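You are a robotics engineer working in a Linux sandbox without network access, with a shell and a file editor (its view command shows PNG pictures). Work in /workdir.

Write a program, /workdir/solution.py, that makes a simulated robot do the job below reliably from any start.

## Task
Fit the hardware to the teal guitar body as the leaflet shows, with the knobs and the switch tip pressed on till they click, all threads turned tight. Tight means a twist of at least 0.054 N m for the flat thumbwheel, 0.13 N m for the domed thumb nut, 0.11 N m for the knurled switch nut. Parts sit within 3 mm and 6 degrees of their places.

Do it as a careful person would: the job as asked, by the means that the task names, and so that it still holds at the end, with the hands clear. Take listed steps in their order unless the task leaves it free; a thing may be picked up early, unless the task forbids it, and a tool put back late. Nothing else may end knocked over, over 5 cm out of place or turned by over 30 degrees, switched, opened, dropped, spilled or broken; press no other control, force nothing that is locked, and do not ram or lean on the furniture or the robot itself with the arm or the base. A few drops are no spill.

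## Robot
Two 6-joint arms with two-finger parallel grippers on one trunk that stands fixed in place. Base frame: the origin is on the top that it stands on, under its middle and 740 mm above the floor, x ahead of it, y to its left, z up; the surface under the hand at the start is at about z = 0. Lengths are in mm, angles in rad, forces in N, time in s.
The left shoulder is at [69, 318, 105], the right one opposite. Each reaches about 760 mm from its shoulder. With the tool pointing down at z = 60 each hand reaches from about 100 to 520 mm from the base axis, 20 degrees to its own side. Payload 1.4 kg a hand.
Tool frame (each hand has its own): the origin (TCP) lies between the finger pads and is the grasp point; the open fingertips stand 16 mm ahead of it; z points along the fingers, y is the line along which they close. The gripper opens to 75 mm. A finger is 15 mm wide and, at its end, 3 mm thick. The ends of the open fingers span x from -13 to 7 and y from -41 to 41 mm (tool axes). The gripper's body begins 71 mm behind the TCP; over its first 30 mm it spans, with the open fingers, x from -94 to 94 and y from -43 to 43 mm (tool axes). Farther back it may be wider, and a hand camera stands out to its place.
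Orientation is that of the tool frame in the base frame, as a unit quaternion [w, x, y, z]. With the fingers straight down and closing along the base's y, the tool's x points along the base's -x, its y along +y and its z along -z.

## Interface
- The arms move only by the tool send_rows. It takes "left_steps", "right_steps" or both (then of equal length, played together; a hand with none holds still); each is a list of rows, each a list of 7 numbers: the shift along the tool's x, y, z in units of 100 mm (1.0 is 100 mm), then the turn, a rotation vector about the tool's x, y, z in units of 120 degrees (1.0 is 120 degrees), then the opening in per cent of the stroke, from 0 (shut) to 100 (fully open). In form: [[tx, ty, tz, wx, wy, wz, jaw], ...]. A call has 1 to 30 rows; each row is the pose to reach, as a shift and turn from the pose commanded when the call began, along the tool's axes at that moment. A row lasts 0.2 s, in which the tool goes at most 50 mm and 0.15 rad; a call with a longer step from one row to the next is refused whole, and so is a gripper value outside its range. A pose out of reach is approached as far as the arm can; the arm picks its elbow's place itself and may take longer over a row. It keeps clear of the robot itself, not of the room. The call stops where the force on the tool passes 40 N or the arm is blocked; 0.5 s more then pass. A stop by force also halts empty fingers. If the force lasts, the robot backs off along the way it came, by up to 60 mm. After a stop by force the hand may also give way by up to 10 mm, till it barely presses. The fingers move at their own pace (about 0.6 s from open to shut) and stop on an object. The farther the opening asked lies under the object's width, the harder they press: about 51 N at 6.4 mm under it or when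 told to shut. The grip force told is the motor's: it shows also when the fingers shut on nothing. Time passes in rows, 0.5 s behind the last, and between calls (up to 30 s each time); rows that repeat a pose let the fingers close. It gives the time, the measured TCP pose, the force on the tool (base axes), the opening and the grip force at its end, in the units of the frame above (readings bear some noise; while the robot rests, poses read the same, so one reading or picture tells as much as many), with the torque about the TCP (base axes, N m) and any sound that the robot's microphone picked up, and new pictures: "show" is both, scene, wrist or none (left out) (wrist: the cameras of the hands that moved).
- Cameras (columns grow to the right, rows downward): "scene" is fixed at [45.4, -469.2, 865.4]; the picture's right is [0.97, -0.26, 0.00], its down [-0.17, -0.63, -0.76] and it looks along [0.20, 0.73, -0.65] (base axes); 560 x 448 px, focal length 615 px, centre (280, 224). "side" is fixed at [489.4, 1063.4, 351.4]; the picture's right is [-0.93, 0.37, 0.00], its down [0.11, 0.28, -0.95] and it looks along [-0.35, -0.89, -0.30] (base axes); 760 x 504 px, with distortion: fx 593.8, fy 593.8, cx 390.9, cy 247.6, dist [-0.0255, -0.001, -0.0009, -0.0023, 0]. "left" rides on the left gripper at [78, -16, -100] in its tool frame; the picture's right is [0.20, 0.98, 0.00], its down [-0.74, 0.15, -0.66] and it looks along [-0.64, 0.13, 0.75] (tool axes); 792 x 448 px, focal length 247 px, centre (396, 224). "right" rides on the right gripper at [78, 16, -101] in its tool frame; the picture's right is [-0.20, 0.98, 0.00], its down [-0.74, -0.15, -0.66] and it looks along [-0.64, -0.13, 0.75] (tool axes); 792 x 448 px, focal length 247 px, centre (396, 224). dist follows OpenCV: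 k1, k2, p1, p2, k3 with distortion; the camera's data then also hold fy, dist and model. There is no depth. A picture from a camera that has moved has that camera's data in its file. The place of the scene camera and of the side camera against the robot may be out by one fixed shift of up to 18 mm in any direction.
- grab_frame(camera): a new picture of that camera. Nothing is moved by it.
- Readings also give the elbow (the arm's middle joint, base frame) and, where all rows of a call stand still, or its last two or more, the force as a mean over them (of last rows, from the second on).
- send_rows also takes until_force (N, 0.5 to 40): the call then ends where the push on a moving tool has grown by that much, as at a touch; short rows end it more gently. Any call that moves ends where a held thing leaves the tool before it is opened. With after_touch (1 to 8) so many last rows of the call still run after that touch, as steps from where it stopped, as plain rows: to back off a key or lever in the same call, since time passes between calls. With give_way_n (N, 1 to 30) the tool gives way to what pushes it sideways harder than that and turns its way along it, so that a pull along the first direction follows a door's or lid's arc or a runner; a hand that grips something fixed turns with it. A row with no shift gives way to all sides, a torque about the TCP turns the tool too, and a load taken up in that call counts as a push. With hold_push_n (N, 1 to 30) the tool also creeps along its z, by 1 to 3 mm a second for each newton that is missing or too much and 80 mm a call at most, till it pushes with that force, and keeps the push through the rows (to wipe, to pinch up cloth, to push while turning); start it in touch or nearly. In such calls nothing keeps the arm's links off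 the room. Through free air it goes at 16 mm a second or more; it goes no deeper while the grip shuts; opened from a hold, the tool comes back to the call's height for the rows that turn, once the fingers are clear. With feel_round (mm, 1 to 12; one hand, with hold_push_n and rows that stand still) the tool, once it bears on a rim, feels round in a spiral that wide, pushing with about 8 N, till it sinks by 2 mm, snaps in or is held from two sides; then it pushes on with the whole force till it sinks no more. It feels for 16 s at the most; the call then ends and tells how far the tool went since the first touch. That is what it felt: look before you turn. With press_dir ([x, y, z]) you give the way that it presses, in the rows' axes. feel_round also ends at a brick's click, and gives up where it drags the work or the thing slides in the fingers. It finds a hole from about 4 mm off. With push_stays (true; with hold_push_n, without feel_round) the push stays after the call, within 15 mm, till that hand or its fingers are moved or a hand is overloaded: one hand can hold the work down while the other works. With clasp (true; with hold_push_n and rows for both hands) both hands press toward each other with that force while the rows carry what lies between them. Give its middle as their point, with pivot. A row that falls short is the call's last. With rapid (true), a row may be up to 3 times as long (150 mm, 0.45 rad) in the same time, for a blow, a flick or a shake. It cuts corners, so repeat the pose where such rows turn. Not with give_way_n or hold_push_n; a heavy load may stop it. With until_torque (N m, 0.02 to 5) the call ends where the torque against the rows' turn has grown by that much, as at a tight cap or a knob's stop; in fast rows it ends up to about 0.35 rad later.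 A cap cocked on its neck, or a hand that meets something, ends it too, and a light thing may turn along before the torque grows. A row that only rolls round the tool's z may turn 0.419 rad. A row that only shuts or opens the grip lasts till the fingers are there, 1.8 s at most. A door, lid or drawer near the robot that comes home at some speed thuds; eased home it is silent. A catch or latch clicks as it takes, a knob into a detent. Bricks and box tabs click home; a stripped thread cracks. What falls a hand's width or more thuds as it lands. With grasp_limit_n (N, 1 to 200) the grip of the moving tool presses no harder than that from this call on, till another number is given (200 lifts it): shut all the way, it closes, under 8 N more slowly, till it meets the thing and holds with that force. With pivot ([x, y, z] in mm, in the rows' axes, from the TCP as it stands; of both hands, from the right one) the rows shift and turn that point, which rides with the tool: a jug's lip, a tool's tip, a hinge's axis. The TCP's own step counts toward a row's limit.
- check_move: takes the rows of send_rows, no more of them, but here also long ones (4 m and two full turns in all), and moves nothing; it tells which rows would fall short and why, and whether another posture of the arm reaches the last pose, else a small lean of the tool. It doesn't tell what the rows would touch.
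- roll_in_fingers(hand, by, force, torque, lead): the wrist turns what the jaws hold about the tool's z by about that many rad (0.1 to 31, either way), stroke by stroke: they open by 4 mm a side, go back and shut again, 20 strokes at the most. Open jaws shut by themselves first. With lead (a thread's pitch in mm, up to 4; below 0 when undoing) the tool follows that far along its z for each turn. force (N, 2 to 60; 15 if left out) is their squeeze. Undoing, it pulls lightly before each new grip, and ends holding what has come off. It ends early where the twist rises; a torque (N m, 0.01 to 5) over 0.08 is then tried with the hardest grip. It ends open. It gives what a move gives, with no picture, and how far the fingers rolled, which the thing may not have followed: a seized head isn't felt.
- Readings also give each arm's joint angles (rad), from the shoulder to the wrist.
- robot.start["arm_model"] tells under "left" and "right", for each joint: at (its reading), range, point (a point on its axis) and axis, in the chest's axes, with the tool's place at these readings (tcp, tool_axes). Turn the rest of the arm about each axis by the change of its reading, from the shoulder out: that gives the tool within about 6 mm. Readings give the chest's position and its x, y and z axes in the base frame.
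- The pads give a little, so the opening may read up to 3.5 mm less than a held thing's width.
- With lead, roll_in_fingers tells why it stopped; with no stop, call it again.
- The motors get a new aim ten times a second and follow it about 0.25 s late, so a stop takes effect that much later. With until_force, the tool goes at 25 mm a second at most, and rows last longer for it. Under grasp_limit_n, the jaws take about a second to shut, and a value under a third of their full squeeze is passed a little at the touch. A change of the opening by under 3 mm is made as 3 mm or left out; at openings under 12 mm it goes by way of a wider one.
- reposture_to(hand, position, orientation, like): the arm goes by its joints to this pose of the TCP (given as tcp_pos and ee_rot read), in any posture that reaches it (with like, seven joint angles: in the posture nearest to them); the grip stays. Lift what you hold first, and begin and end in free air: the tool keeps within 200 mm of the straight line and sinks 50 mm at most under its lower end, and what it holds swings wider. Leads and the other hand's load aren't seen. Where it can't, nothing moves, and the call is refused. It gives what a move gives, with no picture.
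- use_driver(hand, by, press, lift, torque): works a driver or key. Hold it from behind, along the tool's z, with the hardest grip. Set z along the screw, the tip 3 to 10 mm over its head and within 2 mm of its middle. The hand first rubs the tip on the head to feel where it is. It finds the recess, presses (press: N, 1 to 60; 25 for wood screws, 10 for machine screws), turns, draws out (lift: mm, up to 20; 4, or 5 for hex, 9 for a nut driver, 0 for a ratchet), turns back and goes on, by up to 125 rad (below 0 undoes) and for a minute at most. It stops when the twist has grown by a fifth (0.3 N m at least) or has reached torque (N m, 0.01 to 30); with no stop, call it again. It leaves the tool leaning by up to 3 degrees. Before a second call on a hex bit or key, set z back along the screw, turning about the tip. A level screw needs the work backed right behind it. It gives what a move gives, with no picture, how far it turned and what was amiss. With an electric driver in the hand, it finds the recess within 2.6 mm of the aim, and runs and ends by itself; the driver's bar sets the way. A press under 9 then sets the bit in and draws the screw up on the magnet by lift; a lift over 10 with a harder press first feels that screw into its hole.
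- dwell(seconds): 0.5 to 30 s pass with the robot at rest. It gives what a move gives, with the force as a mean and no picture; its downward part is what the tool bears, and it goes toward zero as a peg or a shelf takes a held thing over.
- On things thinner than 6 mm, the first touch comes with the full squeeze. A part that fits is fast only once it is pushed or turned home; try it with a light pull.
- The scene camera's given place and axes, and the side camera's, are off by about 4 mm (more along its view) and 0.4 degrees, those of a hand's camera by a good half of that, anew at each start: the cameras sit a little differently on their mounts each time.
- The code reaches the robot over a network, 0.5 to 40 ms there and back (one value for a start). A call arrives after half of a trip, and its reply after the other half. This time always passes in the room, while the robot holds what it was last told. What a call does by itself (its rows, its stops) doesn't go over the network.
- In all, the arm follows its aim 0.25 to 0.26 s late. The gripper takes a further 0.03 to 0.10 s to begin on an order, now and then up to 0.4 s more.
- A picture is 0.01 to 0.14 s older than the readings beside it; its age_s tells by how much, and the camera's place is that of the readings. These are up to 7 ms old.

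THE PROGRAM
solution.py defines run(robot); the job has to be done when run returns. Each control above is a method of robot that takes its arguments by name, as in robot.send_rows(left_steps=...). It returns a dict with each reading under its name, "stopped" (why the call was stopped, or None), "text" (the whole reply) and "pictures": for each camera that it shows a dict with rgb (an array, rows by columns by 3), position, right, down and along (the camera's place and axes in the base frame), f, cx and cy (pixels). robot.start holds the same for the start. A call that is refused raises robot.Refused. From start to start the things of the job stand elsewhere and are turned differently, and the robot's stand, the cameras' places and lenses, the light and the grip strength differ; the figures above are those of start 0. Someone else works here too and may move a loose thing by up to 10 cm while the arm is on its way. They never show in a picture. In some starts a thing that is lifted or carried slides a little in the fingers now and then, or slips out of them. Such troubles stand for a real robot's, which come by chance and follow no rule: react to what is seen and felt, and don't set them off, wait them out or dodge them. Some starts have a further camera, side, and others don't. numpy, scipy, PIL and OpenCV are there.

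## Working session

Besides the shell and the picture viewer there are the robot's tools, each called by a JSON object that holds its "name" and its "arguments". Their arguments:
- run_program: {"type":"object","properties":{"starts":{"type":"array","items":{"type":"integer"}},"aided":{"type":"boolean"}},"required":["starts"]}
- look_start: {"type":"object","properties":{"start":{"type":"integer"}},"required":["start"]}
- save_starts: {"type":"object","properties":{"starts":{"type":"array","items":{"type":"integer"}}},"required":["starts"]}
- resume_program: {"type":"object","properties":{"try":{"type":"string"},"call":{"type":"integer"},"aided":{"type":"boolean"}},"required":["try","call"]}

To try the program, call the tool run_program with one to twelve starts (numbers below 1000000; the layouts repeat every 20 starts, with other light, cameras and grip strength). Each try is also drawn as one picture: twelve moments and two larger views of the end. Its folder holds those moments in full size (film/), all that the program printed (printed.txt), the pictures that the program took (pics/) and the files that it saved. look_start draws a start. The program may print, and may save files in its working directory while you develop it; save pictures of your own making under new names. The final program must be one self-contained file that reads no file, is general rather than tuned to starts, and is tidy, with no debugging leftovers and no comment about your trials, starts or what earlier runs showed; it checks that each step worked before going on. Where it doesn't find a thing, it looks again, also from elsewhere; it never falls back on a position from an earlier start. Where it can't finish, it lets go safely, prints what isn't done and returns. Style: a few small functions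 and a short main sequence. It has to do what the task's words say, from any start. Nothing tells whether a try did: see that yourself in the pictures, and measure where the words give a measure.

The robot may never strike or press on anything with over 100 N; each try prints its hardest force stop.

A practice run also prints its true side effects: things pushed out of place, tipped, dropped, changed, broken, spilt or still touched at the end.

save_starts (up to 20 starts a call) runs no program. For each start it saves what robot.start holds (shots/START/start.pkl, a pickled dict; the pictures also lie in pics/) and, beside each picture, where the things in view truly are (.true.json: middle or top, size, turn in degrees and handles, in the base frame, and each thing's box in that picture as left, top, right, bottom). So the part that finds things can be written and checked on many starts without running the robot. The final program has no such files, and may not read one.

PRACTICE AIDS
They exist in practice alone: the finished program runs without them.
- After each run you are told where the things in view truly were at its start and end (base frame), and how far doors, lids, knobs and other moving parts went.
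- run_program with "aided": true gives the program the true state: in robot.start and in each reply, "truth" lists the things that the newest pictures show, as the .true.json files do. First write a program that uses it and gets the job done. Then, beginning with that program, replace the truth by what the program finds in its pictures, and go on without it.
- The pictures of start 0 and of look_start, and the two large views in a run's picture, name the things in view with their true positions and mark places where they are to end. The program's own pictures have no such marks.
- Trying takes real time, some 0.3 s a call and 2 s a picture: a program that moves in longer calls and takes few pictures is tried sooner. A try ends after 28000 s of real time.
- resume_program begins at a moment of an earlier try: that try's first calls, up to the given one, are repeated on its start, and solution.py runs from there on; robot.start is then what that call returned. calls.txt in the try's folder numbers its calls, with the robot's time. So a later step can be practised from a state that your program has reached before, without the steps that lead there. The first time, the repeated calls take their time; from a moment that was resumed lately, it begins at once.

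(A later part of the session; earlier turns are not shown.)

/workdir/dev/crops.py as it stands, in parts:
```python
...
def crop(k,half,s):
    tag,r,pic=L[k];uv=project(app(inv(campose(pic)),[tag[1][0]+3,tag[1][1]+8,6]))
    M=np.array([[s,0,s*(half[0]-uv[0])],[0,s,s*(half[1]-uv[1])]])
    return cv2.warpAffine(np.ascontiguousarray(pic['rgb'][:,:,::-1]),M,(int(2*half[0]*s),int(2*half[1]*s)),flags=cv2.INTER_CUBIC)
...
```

{"name": "run_program", "arguments": {"starts": [514,515,516,517,518,519,560,563,567,573]}}

```text
start 514: the program ran to its end; ended at 1595 s after 1326 calls; force stops 0; side effects: none; picture: runs/072_start514/film.png
truly, at the start (base frame, mm): open black pickup middle [125.0, 68.0, 13.0], turned -8.0 degrees; cream pickup ring middle [377.0, 118.0, 4.0], turned 5.0 degrees; covered gold pickup middle [230.0, 135.0, 13.0], turned -18.0 degrees; cream pickup ring middle [451.0, 132.0, 4.0], turned 2.0 degrees; saddle bridge middle [499.0, 271.0, 7.0], turned 5.0 degrees; tailpiece middle [598.0, 269.0, 7.0], turned -5.0 degrees; jack plate middle [431.0, 321.0, 9.0], turned -65.0 degrees; cream switch washer middle [293.0, 205.0, 2.0], turned -87.0 degrees; flat thumbwheel middle [262.0, 267.0, 3.0], turned -88.0 degrees; domed thumb nut middle [358.0, 323.0, 7.0], turned -91.0 degrees; flat thumbwheel middle [214.0, 316.0, 3.0], turned -59.0 degrees; domed thumb nut middle [311.0, 143.0, 7.0], turned -121.0 degrees; black knob middle [264.0, 312.0, 8.0], turned -80.0 degrees; black knob middle [339.0, 270.0, 8.0], turned -53.0 degrees; orange knob middle [115.0, 153.0, 8.0], turned -57.0 degrees; orange knob middle [169.0, 227.0, 8.0], turned -77.0 degrees
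truly, at the end (base frame, mm): open black pickup middle [344.0, -211.0, 42.0], turned -90.0 degrees; cream pickup ring middle [346.0, -134.0, 47.0], turned -90.0 degrees; covered gold pickup middle [346.0, -135.0, 42.0], turned 90.0 degrees; cream pickup ring middle [345.0, -211.0, 47.0], turned 90.0 degrees; saddle bridge middle [345.0, -89.0, 58.0], turned -90.0 degrees; tailpiece middle [346.0, -46.0, 50.0], turned -90.0 degrees; jack plate middle [267.0, -167.0, 40.0], turned 89.0 degrees; cream switch washer middle [418.0, -225.0, 45.0], turned -7.0 degrees; flat thumbwheel middle [308.0, -89.0, 48.0], turned 178.0 degrees; domed thumb nut middle [386.0, -47.0, 63.0], turned -120.0 degrees; flat thumbwheel middle [382.0, -89.0, 48.0], turned -16.0 degrees; domed thumb nut middle [304.0, -47.0, 63.0], turned -100.0 degrees; black knob middle [229.0, -51.0, 52.0], turned -56.0 degrees; black knob middle [263.0, -13.0, 52.0], turned 151.0 degrees; orange knob middle [235.0, -109.0, 52.0], turned 26.0 degrees; orange knob middle [265.0, -77.0, 51.0], turned 116.0 degrees

start 515: the program ran to its end; ended at 1492 s after 2167 calls; force stops 0; side effects: none; picture: runs/072_start515/film.png
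truly, at the start (base frame, mm): open black pickup middle [216.0, 445.0, 13.0], turned -5.0 degrees; cream pickup ring middle [380.0, 416.0, 4.0], turned -1.0 degrees; covered gold pickup middle [311.0, 434.0, 13.0], turned 8.0 degrees; cream pickup ring middle [459.0, 418.0, 4.0], turned -17.0 degrees; saddle bridge middle [422.0, 577.0, 7.0], turned 8.0 degrees; tailpiece middle [483.0, 598.0, 7.0], turned 28.0 degrees; jack plate middle [377.0, 621.0, 9.0], turned -90.0 degrees; cream switch washer middle [290.0, 536.0, 2.0], turned -86.0 degrees; flat thumbwheel middle [150.0, 646.0, 3.0], turned -87.0 degrees; domed thumb nut middle [274.0, 629.0, 7.0], turned -90.0 degrees; flat thumbwheel middle [272.0, 586.0, 3.0], turned -79.0 degrees; domed thumb nut middle [160.0, 566.0, 7.0], turned -104.0 degrees; black knob middle [376.0, 558.0, 8.0], turned -112.0 degrees; black knob middle [321.0, 591.0, 8.0], turned -115.0 degrees; orange knob middle [114.0, 424.0, 8.0], turned -118.0 degrees; orange knob middle [242.0, 527.0, 8.0], turned -108.0 degrees
truly, at the end (base frame, mm): open black pickup middle [345.0, 88.0, 42.0], turned -90.0 degrees; cream pickup ring middle [346.0, 88.0, 47.0], turned -90.0 degrees; covered gold pickup middle [345.0, 165.0, 42.0], turned -90.0 degrees; cream pickup ring middle [345.0, 164.0, 47.0], turned -90.0 degrees; saddle bridge middle [345.0, 212.0, 58.0], turned -90.0 degrees; tailpiece middle [346.0, 252.0, 50.0], turned -90.0 degrees; jack plate middle [267.0, 133.0, 40.0], turned 89.0 degrees; cream switch washer middle [417.0, 76.0, 45.0], turned -48.0 degrees; flat thumbwheel middle [382.0, 211.0, 48.0], turned -66.0 degrees; domed thumb nut middle [304.0, 253.0, 63.0], turned -113.0 degrees; flat thumbwheel middle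 [308.0, 211.0, 48.0], turned -78.0 degrees; domed thumb nut middle [386.0, 253.0, 63.0], turned -171.0 degrees; black knob middle [263.0, 287.0, 52.0], turned -160.0 degrees; black knob middle [229.0, 249.0, 52.0], turned -179.0 degrees; orange knob middle [265.0, 223.0, 52.0], turned 92.0 degrees; orange knob middle [235.0, 191.0, 52.0], turned 162.0 degrees

start 516: the program ran to its end; ended at 1231 s after 1049 calls; force stops 0; side effects: none; picture: runs/072_start516/film.png
truly, at the start (base frame, mm): open black pickup middle [218.0, 329.0, 13.0], turned -23.0 degrees; cream pickup ring middle [392.0, 322.0, 4.0], turned 1.0 degrees; covered gold pickup middle [303.0, 325.0, 13.0], turned -16.0 degrees; cream pickup ring middle [467.0, 317.0, 4.0], turned 16.0 degrees; saddle bridge middle [474.0, 466.0, 7.0], turned -12.0 degrees; tailpiece middle [527.0, 496.0, 7.0], turned 14.0 degrees; jack plate middle [426.0, 514.0, 9.0], turned -97.0 degrees; cream switch washer middle [336.0, 430.0, 2.0], turned -96.0 degrees; flat thumbwheel middle [157.0, 445.0, 3.0], turned -118.0 degrees; domed thumb nut middle [265.0, 543.0, 7.0], turned -84.0 degrees; flat thumbwheel middle [82.0, 440.0, 3.0], turned -118.0 degrees; domed thumb nut middle [397.0, 455.0, 7.0], turned -65.0 degrees; black knob middle [187.0, 503.0, 8.0], turned -119.0 degrees; black knob middle [264.0, 493.0, 8.0], turned -55.0 degrees; orange knob middle [225.0, 409.0, 8.0], turned -84.0 degrees; orange knob middle [273.0, 428.0, 8.0], turned -60.0 degrees
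truly, at the end (base frame, mm): open black pickup middle [345.0, -10.0, 42.0], turned -90.0 degrees; cream pickup ring middle [345.0, 64.0, 47.0], turned -90.0 degrees; covered gold pickup middle [345.0, 65.0, 42.0], turned -90.0 degrees; cream pickup ring middle [345.0, -10.0, 47.0], turned 90.0 degrees; saddle bridge middle [346.0, 111.0, 58.0], turned -90.0 degrees; tailpiece middle [346.0, 153.0, 50.0], turned -90.0 degrees; jack plate middle [267.0, 33.0, 40.0], turned 89.0 degrees; cream switch washer middle [417.0, -24.0, 45.0], turned -52.0 degrees; flat thumbwheel middle [309.0, 111.0, 48.0], turned -97.0 degrees; domed thumb nut middle [387.0, 153.0, 63.0], turned -156.0 degrees; flat thumbwheel middle [383.0, 111.0, 48.0], turned -144.0 degrees; domed thumb nut middle [305.0, 153.0, 63.0], turned -99.0 degrees; black knob middle [264.0, 187.0, 52.0], turned -172.0 degrees; black knob middle [230.0, 149.0, 52.0], turned -93.0 degrees; orange knob middle [236.0, 91.0, 52.0], turned -66.0 degrees; orange knob middle [266.0, 123.0, 52.0], turned -27.0 degrees

start 517: the program ran to its end; ended at 1565 s after 1287 calls; force stops 1, the hardest at 40 N; side effects: none; picture: runs/072_start517/film.png
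truly, at the start (base frame, mm): open black pickup middle [128.0, 97.0, 13.0], turned -5.0 degrees; cream pickup ring middle [309.0, 99.0, 4.0], turned 4.0 degrees; covered gold pickup middle [230.0, 125.0, 13.0], turned -8.0 degrees; cream pickup ring middle [447.0, 155.0, 4.0], turned -16.0 degrees; saddle bridge middle [434.0, 275.0, 7.0], turned 1.0 degrees; tailpiece middle [490.0, 293.0, 7.0], turned -9.0 degrees; jack plate middle [377.0, 310.0, 9.0], turned -85.0 degrees; cream switch washer middle [348.0, 228.0, 2.0], turned -90.0 degrees; flat thumbwheel middle [244.0, 313.0, 3.0], turned -93.0 degrees; domed thumb nut middle [173.0, 260.0, 7.0], turned -83.0 degrees; flat thumbwheel middle [223.0, 271.0, 3.0], turned -107.0 degrees; domed thumb nut middle [180.0, 297.0, 7.0], turned -88.0 degrees; black knob middle [312.0, 333.0, 8.0], turned -86.0 degrees; black knob middle [329.0, 283.0, 8.0], turned -83.0 degrees; orange knob middle [140.0, 212.0, 8.0], turned -93.0 degrees; orange knob middle [201.0, 213.0, 8.0], turned -106.0 degrees
truly, at the end (base frame, mm): open black pickup middle [344.0, -212.0, 42.0], turned -90.0 degrees; cream pickup ring middle [345.0, -136.0, 47.0], turned 90.0 degrees; covered gold pickup middle [344.0, -136.0, 42.0], turned -90.0 degrees; cream pickup ring middle [345.0, -212.0, 47.0], turned 90.0 degrees; saddle bridge middle [345.0, -89.0, 58.0], turned 89.0 degrees; tailpiece middle [345.0, -48.0, 50.0], turned 90.0 degrees; jack plate middle [267.0, -168.0, 40.0], turned 89.0 degrees; cream switch washer middle [416.0, -225.0, 45.0], turned -163.0 degrees; flat thumbwheel middle [382.0, -89.0, 48.0], turned 68.0 degrees; domed thumb nut middle [386.0, -47.0, 63.0], turned 92.0 degrees; flat thumbwheel middle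 [308.0, -89.0, 48.0], turned -175.0 degrees; domed thumb nut middle [304.0, -47.0, 63.0], turned 15.0 degrees; black knob middle [263.0, -13.0, 52.0], turned -53.0 degrees; black knob middle [229.0, -51.0, 52.0], turned 114.0 degrees; orange knob middle [265.0, -77.0, 52.0], turned -29.0 degrees; orange knob middle [235.0, -109.0, 52.0], turned 93.0 degrees

start 518: the program ran to its end; ended at 1584 s after 1288 calls; force stops 0; side effects: none; picture: runs/072_start518/film.png
truly, at the start (base frame, mm): open black pickup middle [153.0, 98.0, 13.0], turned -22.0 degrees; cream pickup ring middle [364.0, 135.0, 4.0], turned -12.0 degrees; covered gold pickup middle [274.0, 125.0, 13.0], turned 14.0 degrees; cream pickup ring middle [467.0, 132.0, 4.0], turned 5.0 degrees; saddle bridge middle [475.0, 293.0, 7.0], turned 24.0 degrees; tailpiece middle [555.0, 258.0, 7.0], turned -27.0 degrees; jack plate middle [399.0, 295.0, 9.0], turned -92.0 degrees; cream switch washer middle [333.0, 230.0, 2.0], turned -80.0 degrees; flat thumbwheel middle [262.0, 297.0, 3.0], turned -99.0 degrees; domed thumb nut middle [160.0, 304.0, 7.0], turned -86.0 degrees; flat thumbwheel middle [209.0, 277.0, 3.0], turned -100.0 degrees; domed thumb nut middle [156.0, 167.0, 7.0], turned -87.0 degrees; black knob middle [291.0, 344.0, 8.0], turned -76.0 degrees; black knob middle [331.0, 282.0, 8.0], turned -102.0 degrees; orange knob middle [89.0, 158.0, 8.0], turned -108.0 degrees; orange knob middle [234.0, 214.0, 8.0], turned -63.0 degrees
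truly, at the end (base frame, mm): open black pickup middle [345.0, -211.0, 42.0], turned -90.0 degrees; cream pickup ring middle [345.0, -134.0, 47.0], turned 90.0 degrees; covered gold pickup middle [346.0, -134.0, 42.0], turned -90.0 degrees; cream pickup ring middle [345.0, -212.0, 47.0], turned 90.0 degrees; saddle bridge middle [345.0, -89.0, 58.0], turned 89.0 degrees; tailpiece middle [345.0, -47.0, 50.0], turned 90.0 degrees; jack plate middle [267.0, -167.0, 40.0], turned -91.0 degrees; cream switch washer middle [418.0, -225.0, 45.0], turned 9.0 degrees; flat thumbwheel middle [382.0, -89.0, 48.0], turned 12.0 degrees; domed thumb nut middle [304.0, -47.0, 63.0], turned 51.0 degrees; flat thumbwheel middle [308.0, -89.0, 48.0], turned -140.0 degrees; domed thumb nut middle [386.0, -47.0, 63.0], turned -16.0 degrees; black knob middle [263.0, -13.0, 52.0], turned -41.0 degrees; black knob middle [229.0, -51.0, 52.0], turned 90.0 degrees; orange knob middle [265.0, -77.0, 52.0], turned 131.0 degrees; orange knob middle [235.0, -109.0, 52.0], turned 149.0 degrees

start 519: the program ran to its end; ended at 1171 s after 996 calls; force stops 0; side effects: none; picture: runs/072_start519/film.png
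truly, at the start (base frame, mm): open black pickup middle [174.0, 426.0, 13.0], turned -31.0 degrees; cream pickup ring middle [382.0, 417.0, 4.0], turned 13.0 degrees; covered gold pickup middle [289.0, 400.0, 13.0], turned -13.0 degrees; cream pickup ring middle [462.0, 393.0, 4.0], turned -1.0 degrees; saddle bridge middle [416.0, 561.0, 7.0], turned 2.0 degrees; tailpiece middle [503.0, 580.0, 7.0], turned -32.0 degrees; jack plate middle [375.0, 605.0, 9.0], turned -92.0 degrees; cream switch washer middle [308.0, 496.0, 2.0], turned -77.0 degrees; flat thumbwheel middle [118.0, 630.0, 3.0], turned -74.0 degrees; domed thumb nut middle [175.0, 586.0, 7.0], turned -99.0 degrees; flat thumbwheel middle [230.0, 619.0, 3.0], turned -61.0 degrees; domed thumb nut middle [136.0, 562.0, 7.0], turned -110.0 degrees; black knob middle [262.0, 562.0, 8.0], turned -88.0 degrees; black knob middle [313.0, 582.0, 8.0], turned -73.0 degrees; orange knob middle [189.0, 528.0, 8.0], turned -111.0 degrees; orange knob middle [238.0, 478.0, 8.0], turned -81.0 degrees
truly, at the end (base frame, mm): open black pickup middle [344.0, 89.0, 42.0], turned -90.0 degrees; cream pickup ring middle [344.0, 89.0, 47.0], turned -90.0 degrees; covered gold pickup middle [344.0, 166.0, 42.0], turned -90.0 degrees; cream pickup ring middle [344.0, 165.0, 47.0], turned -90.0 degrees; saddle bridge middle [344.0, 211.0, 58.0], turned -90.0 degrees; tailpiece middle [344.0, 254.0, 50.0], turned -90.0 degrees; jack plate middle [267.0, 133.0, 40.0], turned 89.0 degrees; cream switch washer middle [417.0, 76.0, 45.0], turned 108.0 degrees; flat thumbwheel middle [382.0, 211.0, 48.0], turned 104.0 degrees; domed thumb nut middle [386.0, 253.0, 63.0], turned -170.0 degrees; flat thumbwheel middle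 [308.0, 211.0, 48.0], turned 134.0 degrees; domed thumb nut middle [304.0, 253.0, 63.0], turned 143.0 degrees; black knob middle [229.0, 249.0, 52.0], turned -159.0 degrees; black knob middle [263.0, 287.0, 52.0], turned -125.0 degrees; orange knob middle [265.0, 223.0, 52.0], turned 129.0 degrees; orange knob middle [235.0, 191.0, 52.0], turned -178.0 degrees

start 560: the program ran to its end; ended at 1314 s after 1146 calls; force stops 0; side effects: none; picture: runs/072_start560/film.png
truly, at the start (base frame, mm): open black pickup middle [230.0, 325.0, 13.0], turned -34.0 degrees; cream pickup ring middle [375.0, 330.0, 4.0], turned 0.0 degrees; covered gold pickup middle [306.0, 317.0, 13.0], turned -7.0 degrees; cream pickup ring middle [455.0, 327.0, 4.0], turned 12.0 degrees; saddle bridge middle [495.0, 496.0, 7.0], turned -2.0 degrees; tailpiece middle [549.0, 496.0, 7.0], turned 5.0 degrees; jack plate middle [441.0, 422.0, 9.0], turned -64.0 degrees; cream switch washer middle [271.0, 415.0, 2.0], turned -67.0 degrees; flat thumbwheel middle [151.0, 505.0, 3.0], turned -61.0 degrees; domed thumb nut middle [251.0, 536.0, 7.0], turned -86.0 degrees; flat thumbwheel middle [210.0, 513.0, 3.0], turned -62.0 degrees; domed thumb nut middle [176.0, 430.0, 7.0], turned -87.0 degrees; black knob middle [294.0, 551.0, 8.0], turned -86.0 degrees; black knob middle [359.0, 473.0, 8.0], turned -71.0 degrees; orange knob middle [288.0, 484.0, 8.0], turned -87.0 degrees; orange knob middle [140.0, 306.0, 8.0], turned -126.0 degrees
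truly, at the end (base frame, mm): open black pickup middle [345.0, -11.0, 42.0], turned -90.0 degrees; cream pickup ring middle [346.0, 65.0, 47.0], turned -90.0 degrees; covered gold pickup middle [345.0, 65.0, 42.0], turned -90.0 degrees; cream pickup ring middle [344.0, -11.0, 47.0], turned 90.0 degrees; saddle bridge middle [345.0, 111.0, 58.0], turned 91.0 degrees; tailpiece middle [346.0, 153.0, 50.0], turned 90.0 degrees; jack plate middle [267.0, 34.0, 40.0], turned -91.0 degrees; cream switch washer middle [418.0, -24.0, 45.0], turned -23.0 degrees; flat thumbwheel middle [383.0, 111.0, 48.0], turned -49.0 degrees; domed thumb nut middle [387.0, 153.0, 63.0], turned 176.0 degrees; flat thumbwheel middle [309.0, 111.0, 48.0], turned -24.0 degrees; domed thumb nut middle [305.0, 153.0, 63.0], turned -147.0 degrees; black knob middle [264.0, 187.0, 52.0], turned -122.0 degrees; black knob middle [230.0, 149.0, 52.0], turned -102.0 degrees; orange knob middle [266.0, 123.0, 52.0], turned -73.0 degrees; orange knob middle [236.0, 91.0, 52.0], turned -19.0 degrees

start 563: the program ran to its end; ended at 1471 s after 1362 calls; force stops 0; side effects: none; picture: runs/072_start563/film.png
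truly, at the start (base frame, mm): open black pickup middle [142.0, 220.0, 13.0], turned -34.0 degrees; cream pickup ring middle [322.0, 298.0, 4.0], turned -11.0 degrees; covered gold pickup middle [234.0, 330.0, 13.0], turned 13.0 degrees; cream pickup ring middle [439.0, 328.0, 4.0], turned 15.0 degrees; saddle bridge middle [433.0, 458.0, 7.0], turned -9.0 degrees; tailpiece middle [511.0, 465.0, 7.0], turned -11.0 degrees; jack plate middle [367.0, 492.0, 9.0], turned -95.0 degrees; cream switch washer middle [322.0, 395.0, 2.0], turned -92.0 degrees; flat thumbwheel middle [266.0, 466.0, 3.0], turned -73.0 degrees; domed thumb nut middle [160.0, 531.0, 7.0], turned -57.0 degrees; flat thumbwheel middle [122.0, 448.0, 3.0], turned -66.0 degrees; domed thumb nut middle [141.0, 359.0, 7.0], turned -73.0 degrees; black knob middle [386.0, 549.0, 8.0], turned -85.0 degrees; black knob middle [322.0, 507.0, 8.0], turned -89.0 degrees; orange knob middle [153.0, 307.0, 8.0], turned -80.0 degrees; orange knob middle [167.0, 416.0, 8.0], turned -72.0 degrees
truly, at the end (base frame, mm): open black pickup middle [344.0, -10.0, 42.0], turned 90.0 degrees; cream pickup ring middle [345.0, -10.0, 47.0], turned 90.0 degrees; covered gold pickup middle [344.0, 65.0, 42.0], turned 90.0 degrees; cream pickup ring middle [343.0, 65.0, 47.0], turned 90.0 degrees; saddle bridge middle [344.0, 112.0, 58.0], turned -90.0 degrees; tailpiece middle [343.0, 154.0, 50.0], turned -90.0 degrees; jack plate middle [266.0, 33.0, 40.0], turned 89.0 degrees; cream switch washer middle [416.0, -24.0, 45.0], turned -48.0 degrees; flat thumbwheel middle [381.0, 111.0, 48.0], turned -9.0 degrees; domed thumb nut middle [385.0, 153.0, 63.0], turned -149.0 degrees; flat thumbwheel middle [307.0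, 111.0, 48.0], turned -72.0 degrees; domed thumb nut middle [303.0, 153.0, 63.0], turned -44.0 degrees; black knob middle [262.0, 187.0, 52.0], turned 159.0 degrees; black knob middle [228.0, 149.0, 52.0], turned 153.0 degrees; orange knob middle [234.0, 91.0, 52.0], turned 176.0 degrees; orange knob middle [264.0, 123.0, 52.0], turned 3.0 degrees

start 567: the program ran to its end; ended at 2272 s after 1866 calls; force stops 0; side effects: none; picture: runs/072_start567/film.png
truly, at the start (base frame, mm): open black pickup middle [119.0, 60.0, 13.0], turned -32.0 degrees; cream pickup ring middle [383.0, 137.0, 4.0], turned 7.0 degrees; covered gold pickup middle [255.0, 149.0, 13.0], turned -24.0 degrees; cream pickup ring middle [462.0, 114.0, 4.0], turned 2.0 degrees; saddle bridge middle [482.0, 302.0, 7.0], turned -30.0 degrees; tailpiece middle [569.0, 272.0, 7.0], turned 11.0 degrees; jack plate middle [390.0, 272.0, 9.0], turned -87.0 degrees; cream switch washer middle [328.0, 217.0, 2.0], turned -90.0 degrees; flat thumbwheel middle [253.0, 331.0, 3.0], turned -107.0 degrees; domed thumb nut middle [168.0, 255.0, 7.0], turned -61.0 degrees; flat thumbwheel middle [202.0, 299.0, 3.0], turned -114.0 degrees; domed thumb nut middle [325.0, 159.0, 7.0], turned -80.0 degrees; black knob middle [248.0, 282.0, 8.0], turned -88.0 degrees; black knob middle [313.0, 270.0, 8.0], turned -74.0 degrees; orange knob middle [84.0, 152.0, 8.0], turned -88.0 degrees; orange knob middle [218.0, 227.0, 8.0], turned -96.0 degrees
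truly, at the end (base frame, mm): open black pickup middle [345.0, -212.0, 42.0], turned -90.0 degrees; cream pickup ring middle [345.0, -135.0, 47.0], turned -90.0 degrees; covered gold pickup middle [345.0, -135.0, 42.0], turned 89.0 degrees; cream pickup ring middle [345.0, -212.0, 47.0], turned -90.0 degrees; saddle bridge middle [344.0, -89.0, 58.0], turned -90.0 degrees; tailpiece middle [344.0, -48.0, 50.0], turned 91.0 degrees; jack plate middle [266.0, -167.0, 40.0], turned -91.0 degrees; cream switch washer middle [416.0, -226.0, 45.0], turned -95.0 degrees; flat thumbwheel middle [382.0, -89.0, 48.0], turned 135.0 degrees; domed thumb nut middle [386.0, -47.0, 63.0], turned -84.0 degrees; flat thumbwheel middle [308.0, -89.0, 48.0], turned -110.0 degrees; domed thumb nut middle [304.0, -47.0, 63.0], turned -81.0 degrees; black knob middle [229.0, -51.0, 52.0], turned 109.0 degrees; black knob middle [263.0, -13.0, 52.0], turned -27.0 degrees; orange knob middle [265.0, -77.0, 52.0], turned 25.0 degrees; orange knob middle [235.0, -109.0, 52.0], turned -28.0 degrees

start 573: the program ran to its end; ended at 1470 s after 2143 calls; force stops 0; side effects: none; picture: runs/072_start573/film.png
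truly, at the start (base frame, mm): open black pickup middle [148.0, 227.0, 13.0], turned 12.0 degrees; cream pickup ring middle [377.0, 322.0, 4.0], turned -11.0 degrees; covered gold pickup middle [261.0, 321.0, 13.0], turned 0.0 degrees; cream pickup ring middle [474.0, 318.0, 4.0], turned -1.0 degrees; saddle bridge middle [476.0, 449.0, 7.0], turned -19.0 degrees; tailpiece middle [591.0, 473.0, 7.0], turned 10.0 degrees; jack plate middle [369.0, 520.0, 9.0], turned -85.0 degrees; cream switch washer middle [301.0, 425.0, 2.0], turned -92.0 degrees; flat thumbwheel middle [147.0, 397.0, 3.0], turned -101.0 degrees; domed thumb nut middle [261.0, 511.0, 7.0], turned -60.0 degrees; flat thumbwheel middle [178.0, 471.0, 3.0], turned -75.0 degrees; domed thumb nut middle [313.0, 367.0, 7.0], turned -75.0 degrees; black knob middle [423.0, 522.0, 8.0], turned -119.0 degrees; black knob middle [310.0, 503.0, 8.0], turned -104.0 degrees; orange knob middle [171.0, 319.0, 8.0], turned -87.0 degrees; orange knob middle [240.0, 419.0, 8.0], turned -100.0 degrees
truly, at the end (base frame, mm): open black pickup middle [344.0, -10.0, 42.0], turned 90.0 degrees; cream pickup ring middle [345.0, 65.0, 47.0], turned -89.0 degrees; covered gold pickup middle [344.0, 66.0, 42.0], turned -90.0 degrees; cream pickup ring middle [344.0, -9.0, 47.0], turned 90.0 degrees; saddle bridge middle [344.0, 112.0, 58.0], turned -90.0 degrees; tailpiece middle [344.0, 154.0, 50.0], turned 90.0 degrees; jack plate middle [267.0, 33.0, 40.0], turned 89.0 degrees; cream switch washer middle [416.0, -25.0, 45.0], turned 85.0 degrees; flat thumbwheel middle [382.0, 111.0, 48.0], turned 67.0 degrees; domed thumb nut middle [304.0, 153.0, 63.0], turned -135.0 degrees; flat thumbwheel middle [308.0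, 111.0, 48.0], turned 97.0 degrees; domed thumb nut middle [386.0, 153.0, 63.0], turned -176.0 degrees; black knob middle [263.0, 187.0, 52.0], turned 147.0 degrees; black knob middle [229.0, 149.0, 52.0], turned 117.0 degrees; orange knob middle [235.0, 91.0, 52.0], turned 82.0 degrees; orange knob middle [265.0, 123.0, 52.0], turned 87.0 degrees
```

```bash
cd /workdir; ls runs | tail -11; for d in $(ls -d runs/* | tail -10); do echo "$d: [$(cat $d/printed.txt)] $(ls $d/pics | wc -l) $(cmp $d/solution.py solution.py && echo same)"; done
```

```text
071_start503
072_start514
072_start515
072_start516
072_start517
072_start518
072_start519
072_start560
072_start563
072_start567
072_start573
runs/072_start514: [] 562 same
runs/072_start515: [] 592 same
runs/072_start516: [] 542 same
runs/072_start517: [] 554 same
runs/072_start518: [] 552 same
runs/072_start519: [] 518 same
runs/072_start560: [] 522 same
runs/072_start563: [] 536 same
runs/072_start567: [] 768 same
runs/072_start573: [] 526 same
```

```bash
cd /workdir; cmp solution.py solution_clean_v16.py && echo same; ls runs | grep '^072' ; ls runs/072_start514* | head -20; ls runs/072_start514*/pics | tail -12
```

```text
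same
072_start514
072_start515
072_start516
072_start517
072_start518
072_start519
072_start560
072_start563
072_start567
072_start573
calls.txt
film
film.png
pics
printed.txt
solution.py
984_left.json
984_left.png
987_left.json
987_left.png
991_left.json
991_left.png
993_left.json
993_left.png
996_left.json
996_left.png
998_left.json
998_left.png
```

```bash
cd /workdir; mkdir -p /tmp/chk; cat > /tmp/chk/m.py <<'E'
import glob,os,re
from PIL import Image, ImageDraw
runs=sorted(glob.glob('/workdir/runs/072_start*'))
def pics(r):
    p=glob.glob(r+'/pics/*.png')
    return sorted(p,key=lambda s:int(os.path.basename(s).split('_')[0]))
for half in (0,1):
    W=Image.new('RGB',(660*3,480*2))
    for i,r in enumerate(runs[half*5:half*5+5]):
        p=pics(r)
        im=Image.open(p[-1]).convert('RGB').crop((230,20,560,260)).resize((660,480),Image.LANCZOS)
        ImageDraw.Draw(im).text((5,5),r[-3:]+' '+os.path.basename(p[-1]),fill=(255,255,0))
        W.paste(im,(660*(i%3),480*(i//3)))
    W.save(f'/tmp/chk/last{half}.png')
for r in runs:
    print(r[-3:],[os.path.basename(x) for x in pics(r)[-9:]], sorted(os.listdir(r+'/film')))
E
python3 /tmp/chk/m.py
```

```text
514 ['1364_left.png', '1367_left.png', '1376_left.png', '1380_right.png', '1382_right.png', '1384_right.png', '1386_right.png', '1388_right.png', '1390_right.png'] ['00_0s.png', '01_52s.png', '02_107s.png', '03_157s.png', '04_248s.png', '05_380s.png', '06_581s.png', '07_756s.png', '08_929s.png', '09_1086s.png', '10_1340s.png', '11_1595s.png']
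515 ['2205_left.png', '2208_left.png', '2216_left.png', '2219_left.png', '2221_left.png', '2223_left.png', '2225_left.png', '2227_left.png', '2229_left.png'] ['00_0s.png', '01_59s.png', '02_101s.png', '03_162s.png', '04_252s.png', '05_346s.png', '06_532s.png', '07_689s.png', '08_847s.png', '09_1044s.png', '10_1222s.png', '11_1492s.png']
516 ['1085_left.png', '1088_left.png', '1095_left.png', '1098_left.png', '1100_left.png', '1102_left.png', '1104_left.png', '1106_left.png', '1108_left.png'] ['00_0s.png', '01_44s.png', '02_98s.png', '03_137s.png', '04_191s.png', '05_300s.png', '06_421s.png', '07_642s.png', '08_750s.png', '09_879s.png', '10_1086s.png', '11_1231s.png']
517 ['1327_left.png', '1330_left.png', '1337_left.png', '1341_right.png', '1343_right.png', '1345_right.png', '1347_right.png', '1349_right.png', '1351_right.png'] ['00_0s.png', '01_54s.png', '02_107s.png', '03_150s.png', '04_233s.png', '05_359s.png', '06_555s.png', '07_722s.png', '08_895s.png', '09_1047s.png', '10_1294s.png', '11_1565s.png']
518 ['1325_left.png', '1328_left.png', '1336_left.png', '1341_right.png', '1343_right.png', '1345_right.png', '1347_right.png', '1349_right.png', '1351_right.png'] ['00_0s.png', '01_58s.png', '02_101s.png', '03_162s.png', '04_253s.png', '05_396s.png', '06_547s.png', '07_754s.png', '08_933s.png', '09_1153s.png', '10_1350s.png', '11_1584s.png']
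519 ['1028_left.png', '1031_left.png', '1040_left.png', '1043_left.png', '1045_left.png', '1047_left.png', '1049_left.png', '1051_left.png', '1053_left.png'] ['00_0s.png', '01_48s.png', '02_83s.png', '03_139s.png', '04_195s.png', '05_279s.png', '06_387s.png', '07_533s.png', '08_695s.png', '09_858s.png', '10_1004s.png', '11_1171s.png']
560 ['1182_left.png', '1185_left.png', '1193_left.png', '1196_left.png', '1198_left.png', '1200_left.png', '1202_left.png', '1204_left.png', '1206_left.png'] ['00_0s.png', '01_45s.png', '02_98s.png', '03_139s.png', '04_218s.png', '05_302s.png', '06_467s.png', '07_649s.png', '08_800s.png', '09_936s.png', '10_1153s.png', '11_1314s.png']
563 ['1395_left.png', '1398_left.png', '1406_left.png', '1409_left.png', '1411_left.png', '1414_right.png', '1417_left.png', '1420_right.png', '1423_left.png'] ['00_0s.png', '01_59s.png', '02_101s.png', '03_164s.png', '04_231s.png', '05_355s.png', '06_496s.png', '07_714s.png', '08_835s.png', '09_1028s.png', '10_1202s.png', '11_1471s.png']
567 ['1912_left.png', '1915_left.png', '1923_left.png', '1927_right.png', '1929_right.png', '1931_right.png', '1933_right.png', '1935_right.png', '1937_right.png'] ['00_0s.png', '01_56s.png', '02_136s.png', '03_211s.png', '04_324s.png', '05_501s.png', '06_763s.png', '07_938s.png', '08_1158s.png', '09_1428s.png', '10_1950s.png', '11_2272s.png']
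573 ['2178_left.png', '2181_left.png', '2188_left.png', '2191_left.png', '2193_left.png', '2196_right.png', '2199_left.png', '2202_right.png', '2205_left.png'] ['00_0s.png', '01_57s.png', '02_98s.png', '03_162s.png', '04_250s.png', '05_345s.png', '06_530s.png', '07_687s.png', '08_849s.png', '09_1046s.png', '10_1225s.png', '11_1470s.png']
```

View /tmp/chk/last0.png

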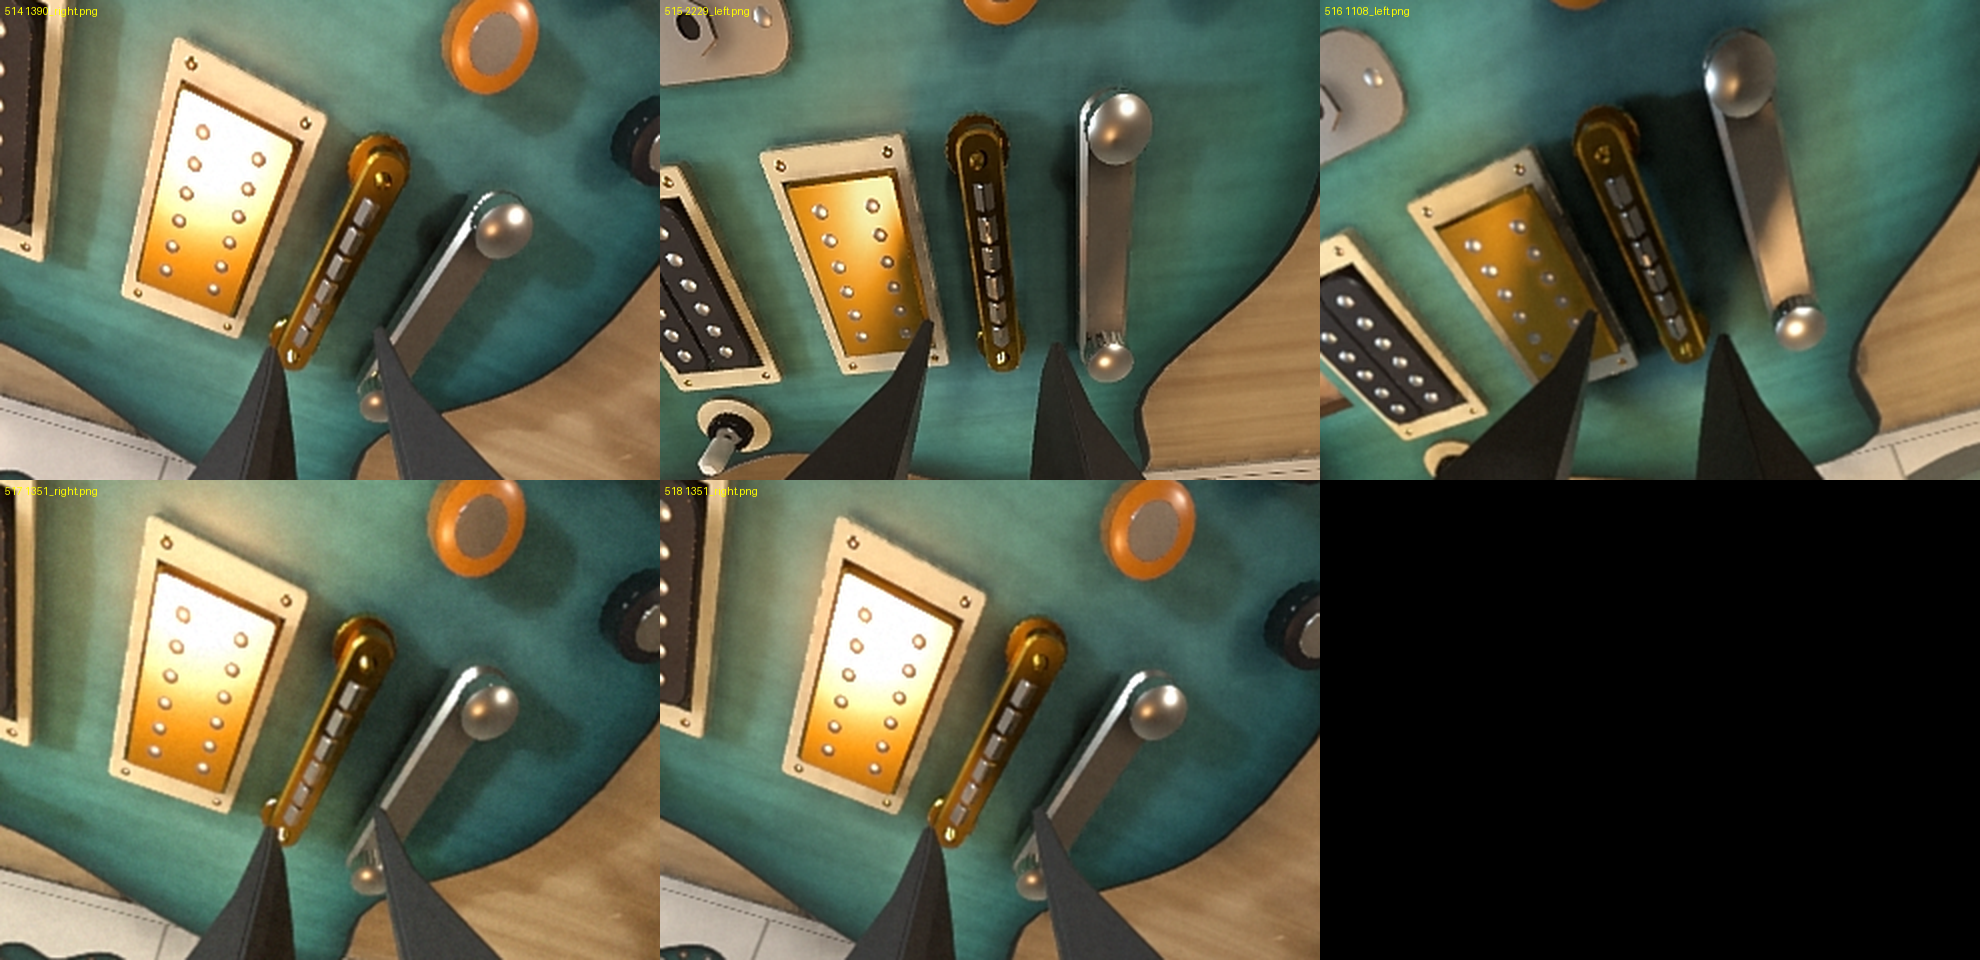

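View /tmp/chk/last1.png

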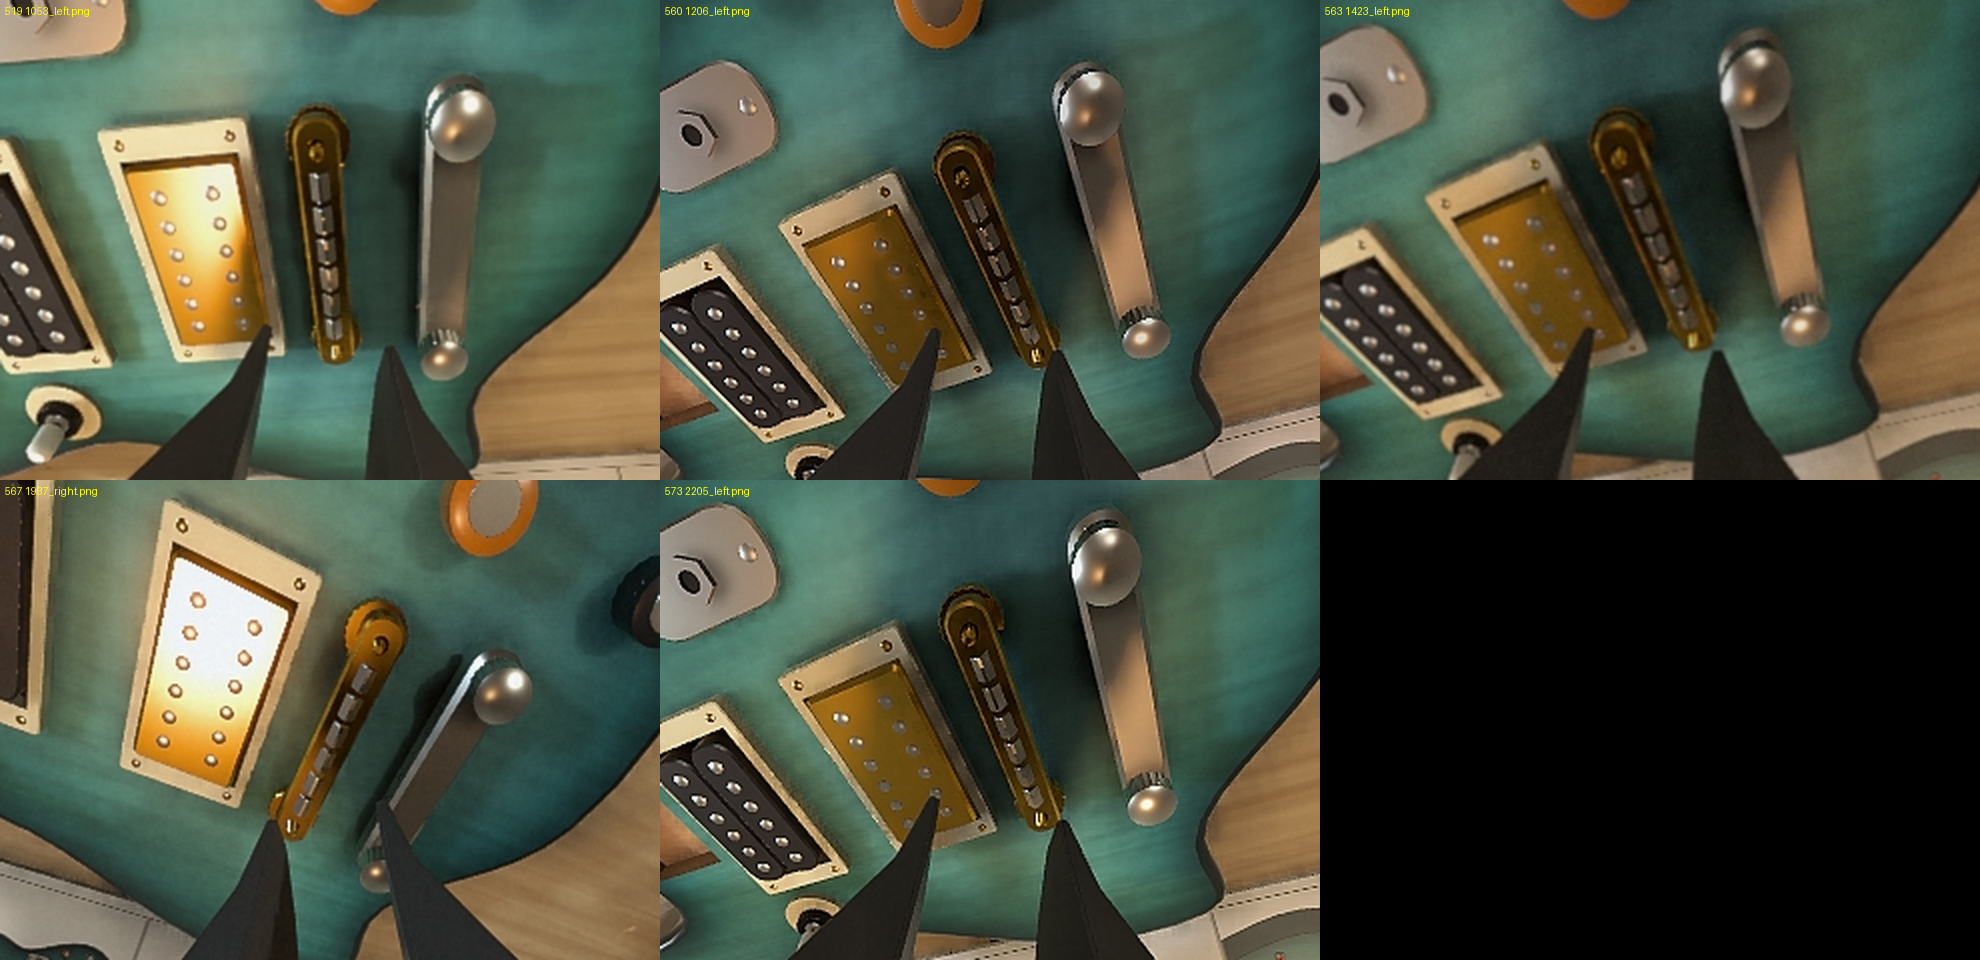

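```bash
cd /workdir; cat > /tmp/chk/m2.py <<'E'
import glob,os,re
from PIL import Image, ImageDraw
runs=sorted(glob.glob('/workdir/runs/072_start*'))
def pics(r):
    p=glob.glob(r+'/pics/*.png')
    return sorted(p,key=lambda s:int(os.path.basename(s).split('_')[0]))
for half in (0,1):
    W=Image.new('RGB',(500*4,360*5))
    for i,r in enumerate(runs[half*5:half*5+5]):
        p=pics(r)
        for j,k in enumerate((-7,-6,-5,-4)):
            im=Image.open(p[k]).convert('RGB').crop((150,0,650,360))
            ImageDraw.Draw(im).text((5,5),r[-3:]+' '+os.path.basename(p[k]),fill=(255,255,0))
            W.paste(im,(500*j,360*i))
    W.save(f'/tmp/chk/sw{half}.png')
E
python3 /tmp/chk/m2.py; head -5 runs/072_start567/calls.txt; for r in runs/072_start*; do echo $r $(wc -l < $r/calls.txt) $(grep -ci -E 'thud|left the|slid|slip' $r/calls.txt) $(grep -c -i click $r/calls.txt); done
```

```text
1 0.8 s send_rows
2 2.5 s send_rows
3 2.6 s grab_frame
4 5.6 s send_rows
5 7.7 s send_rows
runs/072_start514 1326 0 0
runs/072_start515 2167 0 0
runs/072_start516 1049 0 0
runs/072_start517 1287 0 0
runs/072_start518 1288 0 0
runs/072_start519 996 0 0
runs/072_start560 1146 0 0
runs/072_start563 1362 0 0
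runs/072_start567 1866 0 0
runs/072_start573 2143 0 0
```

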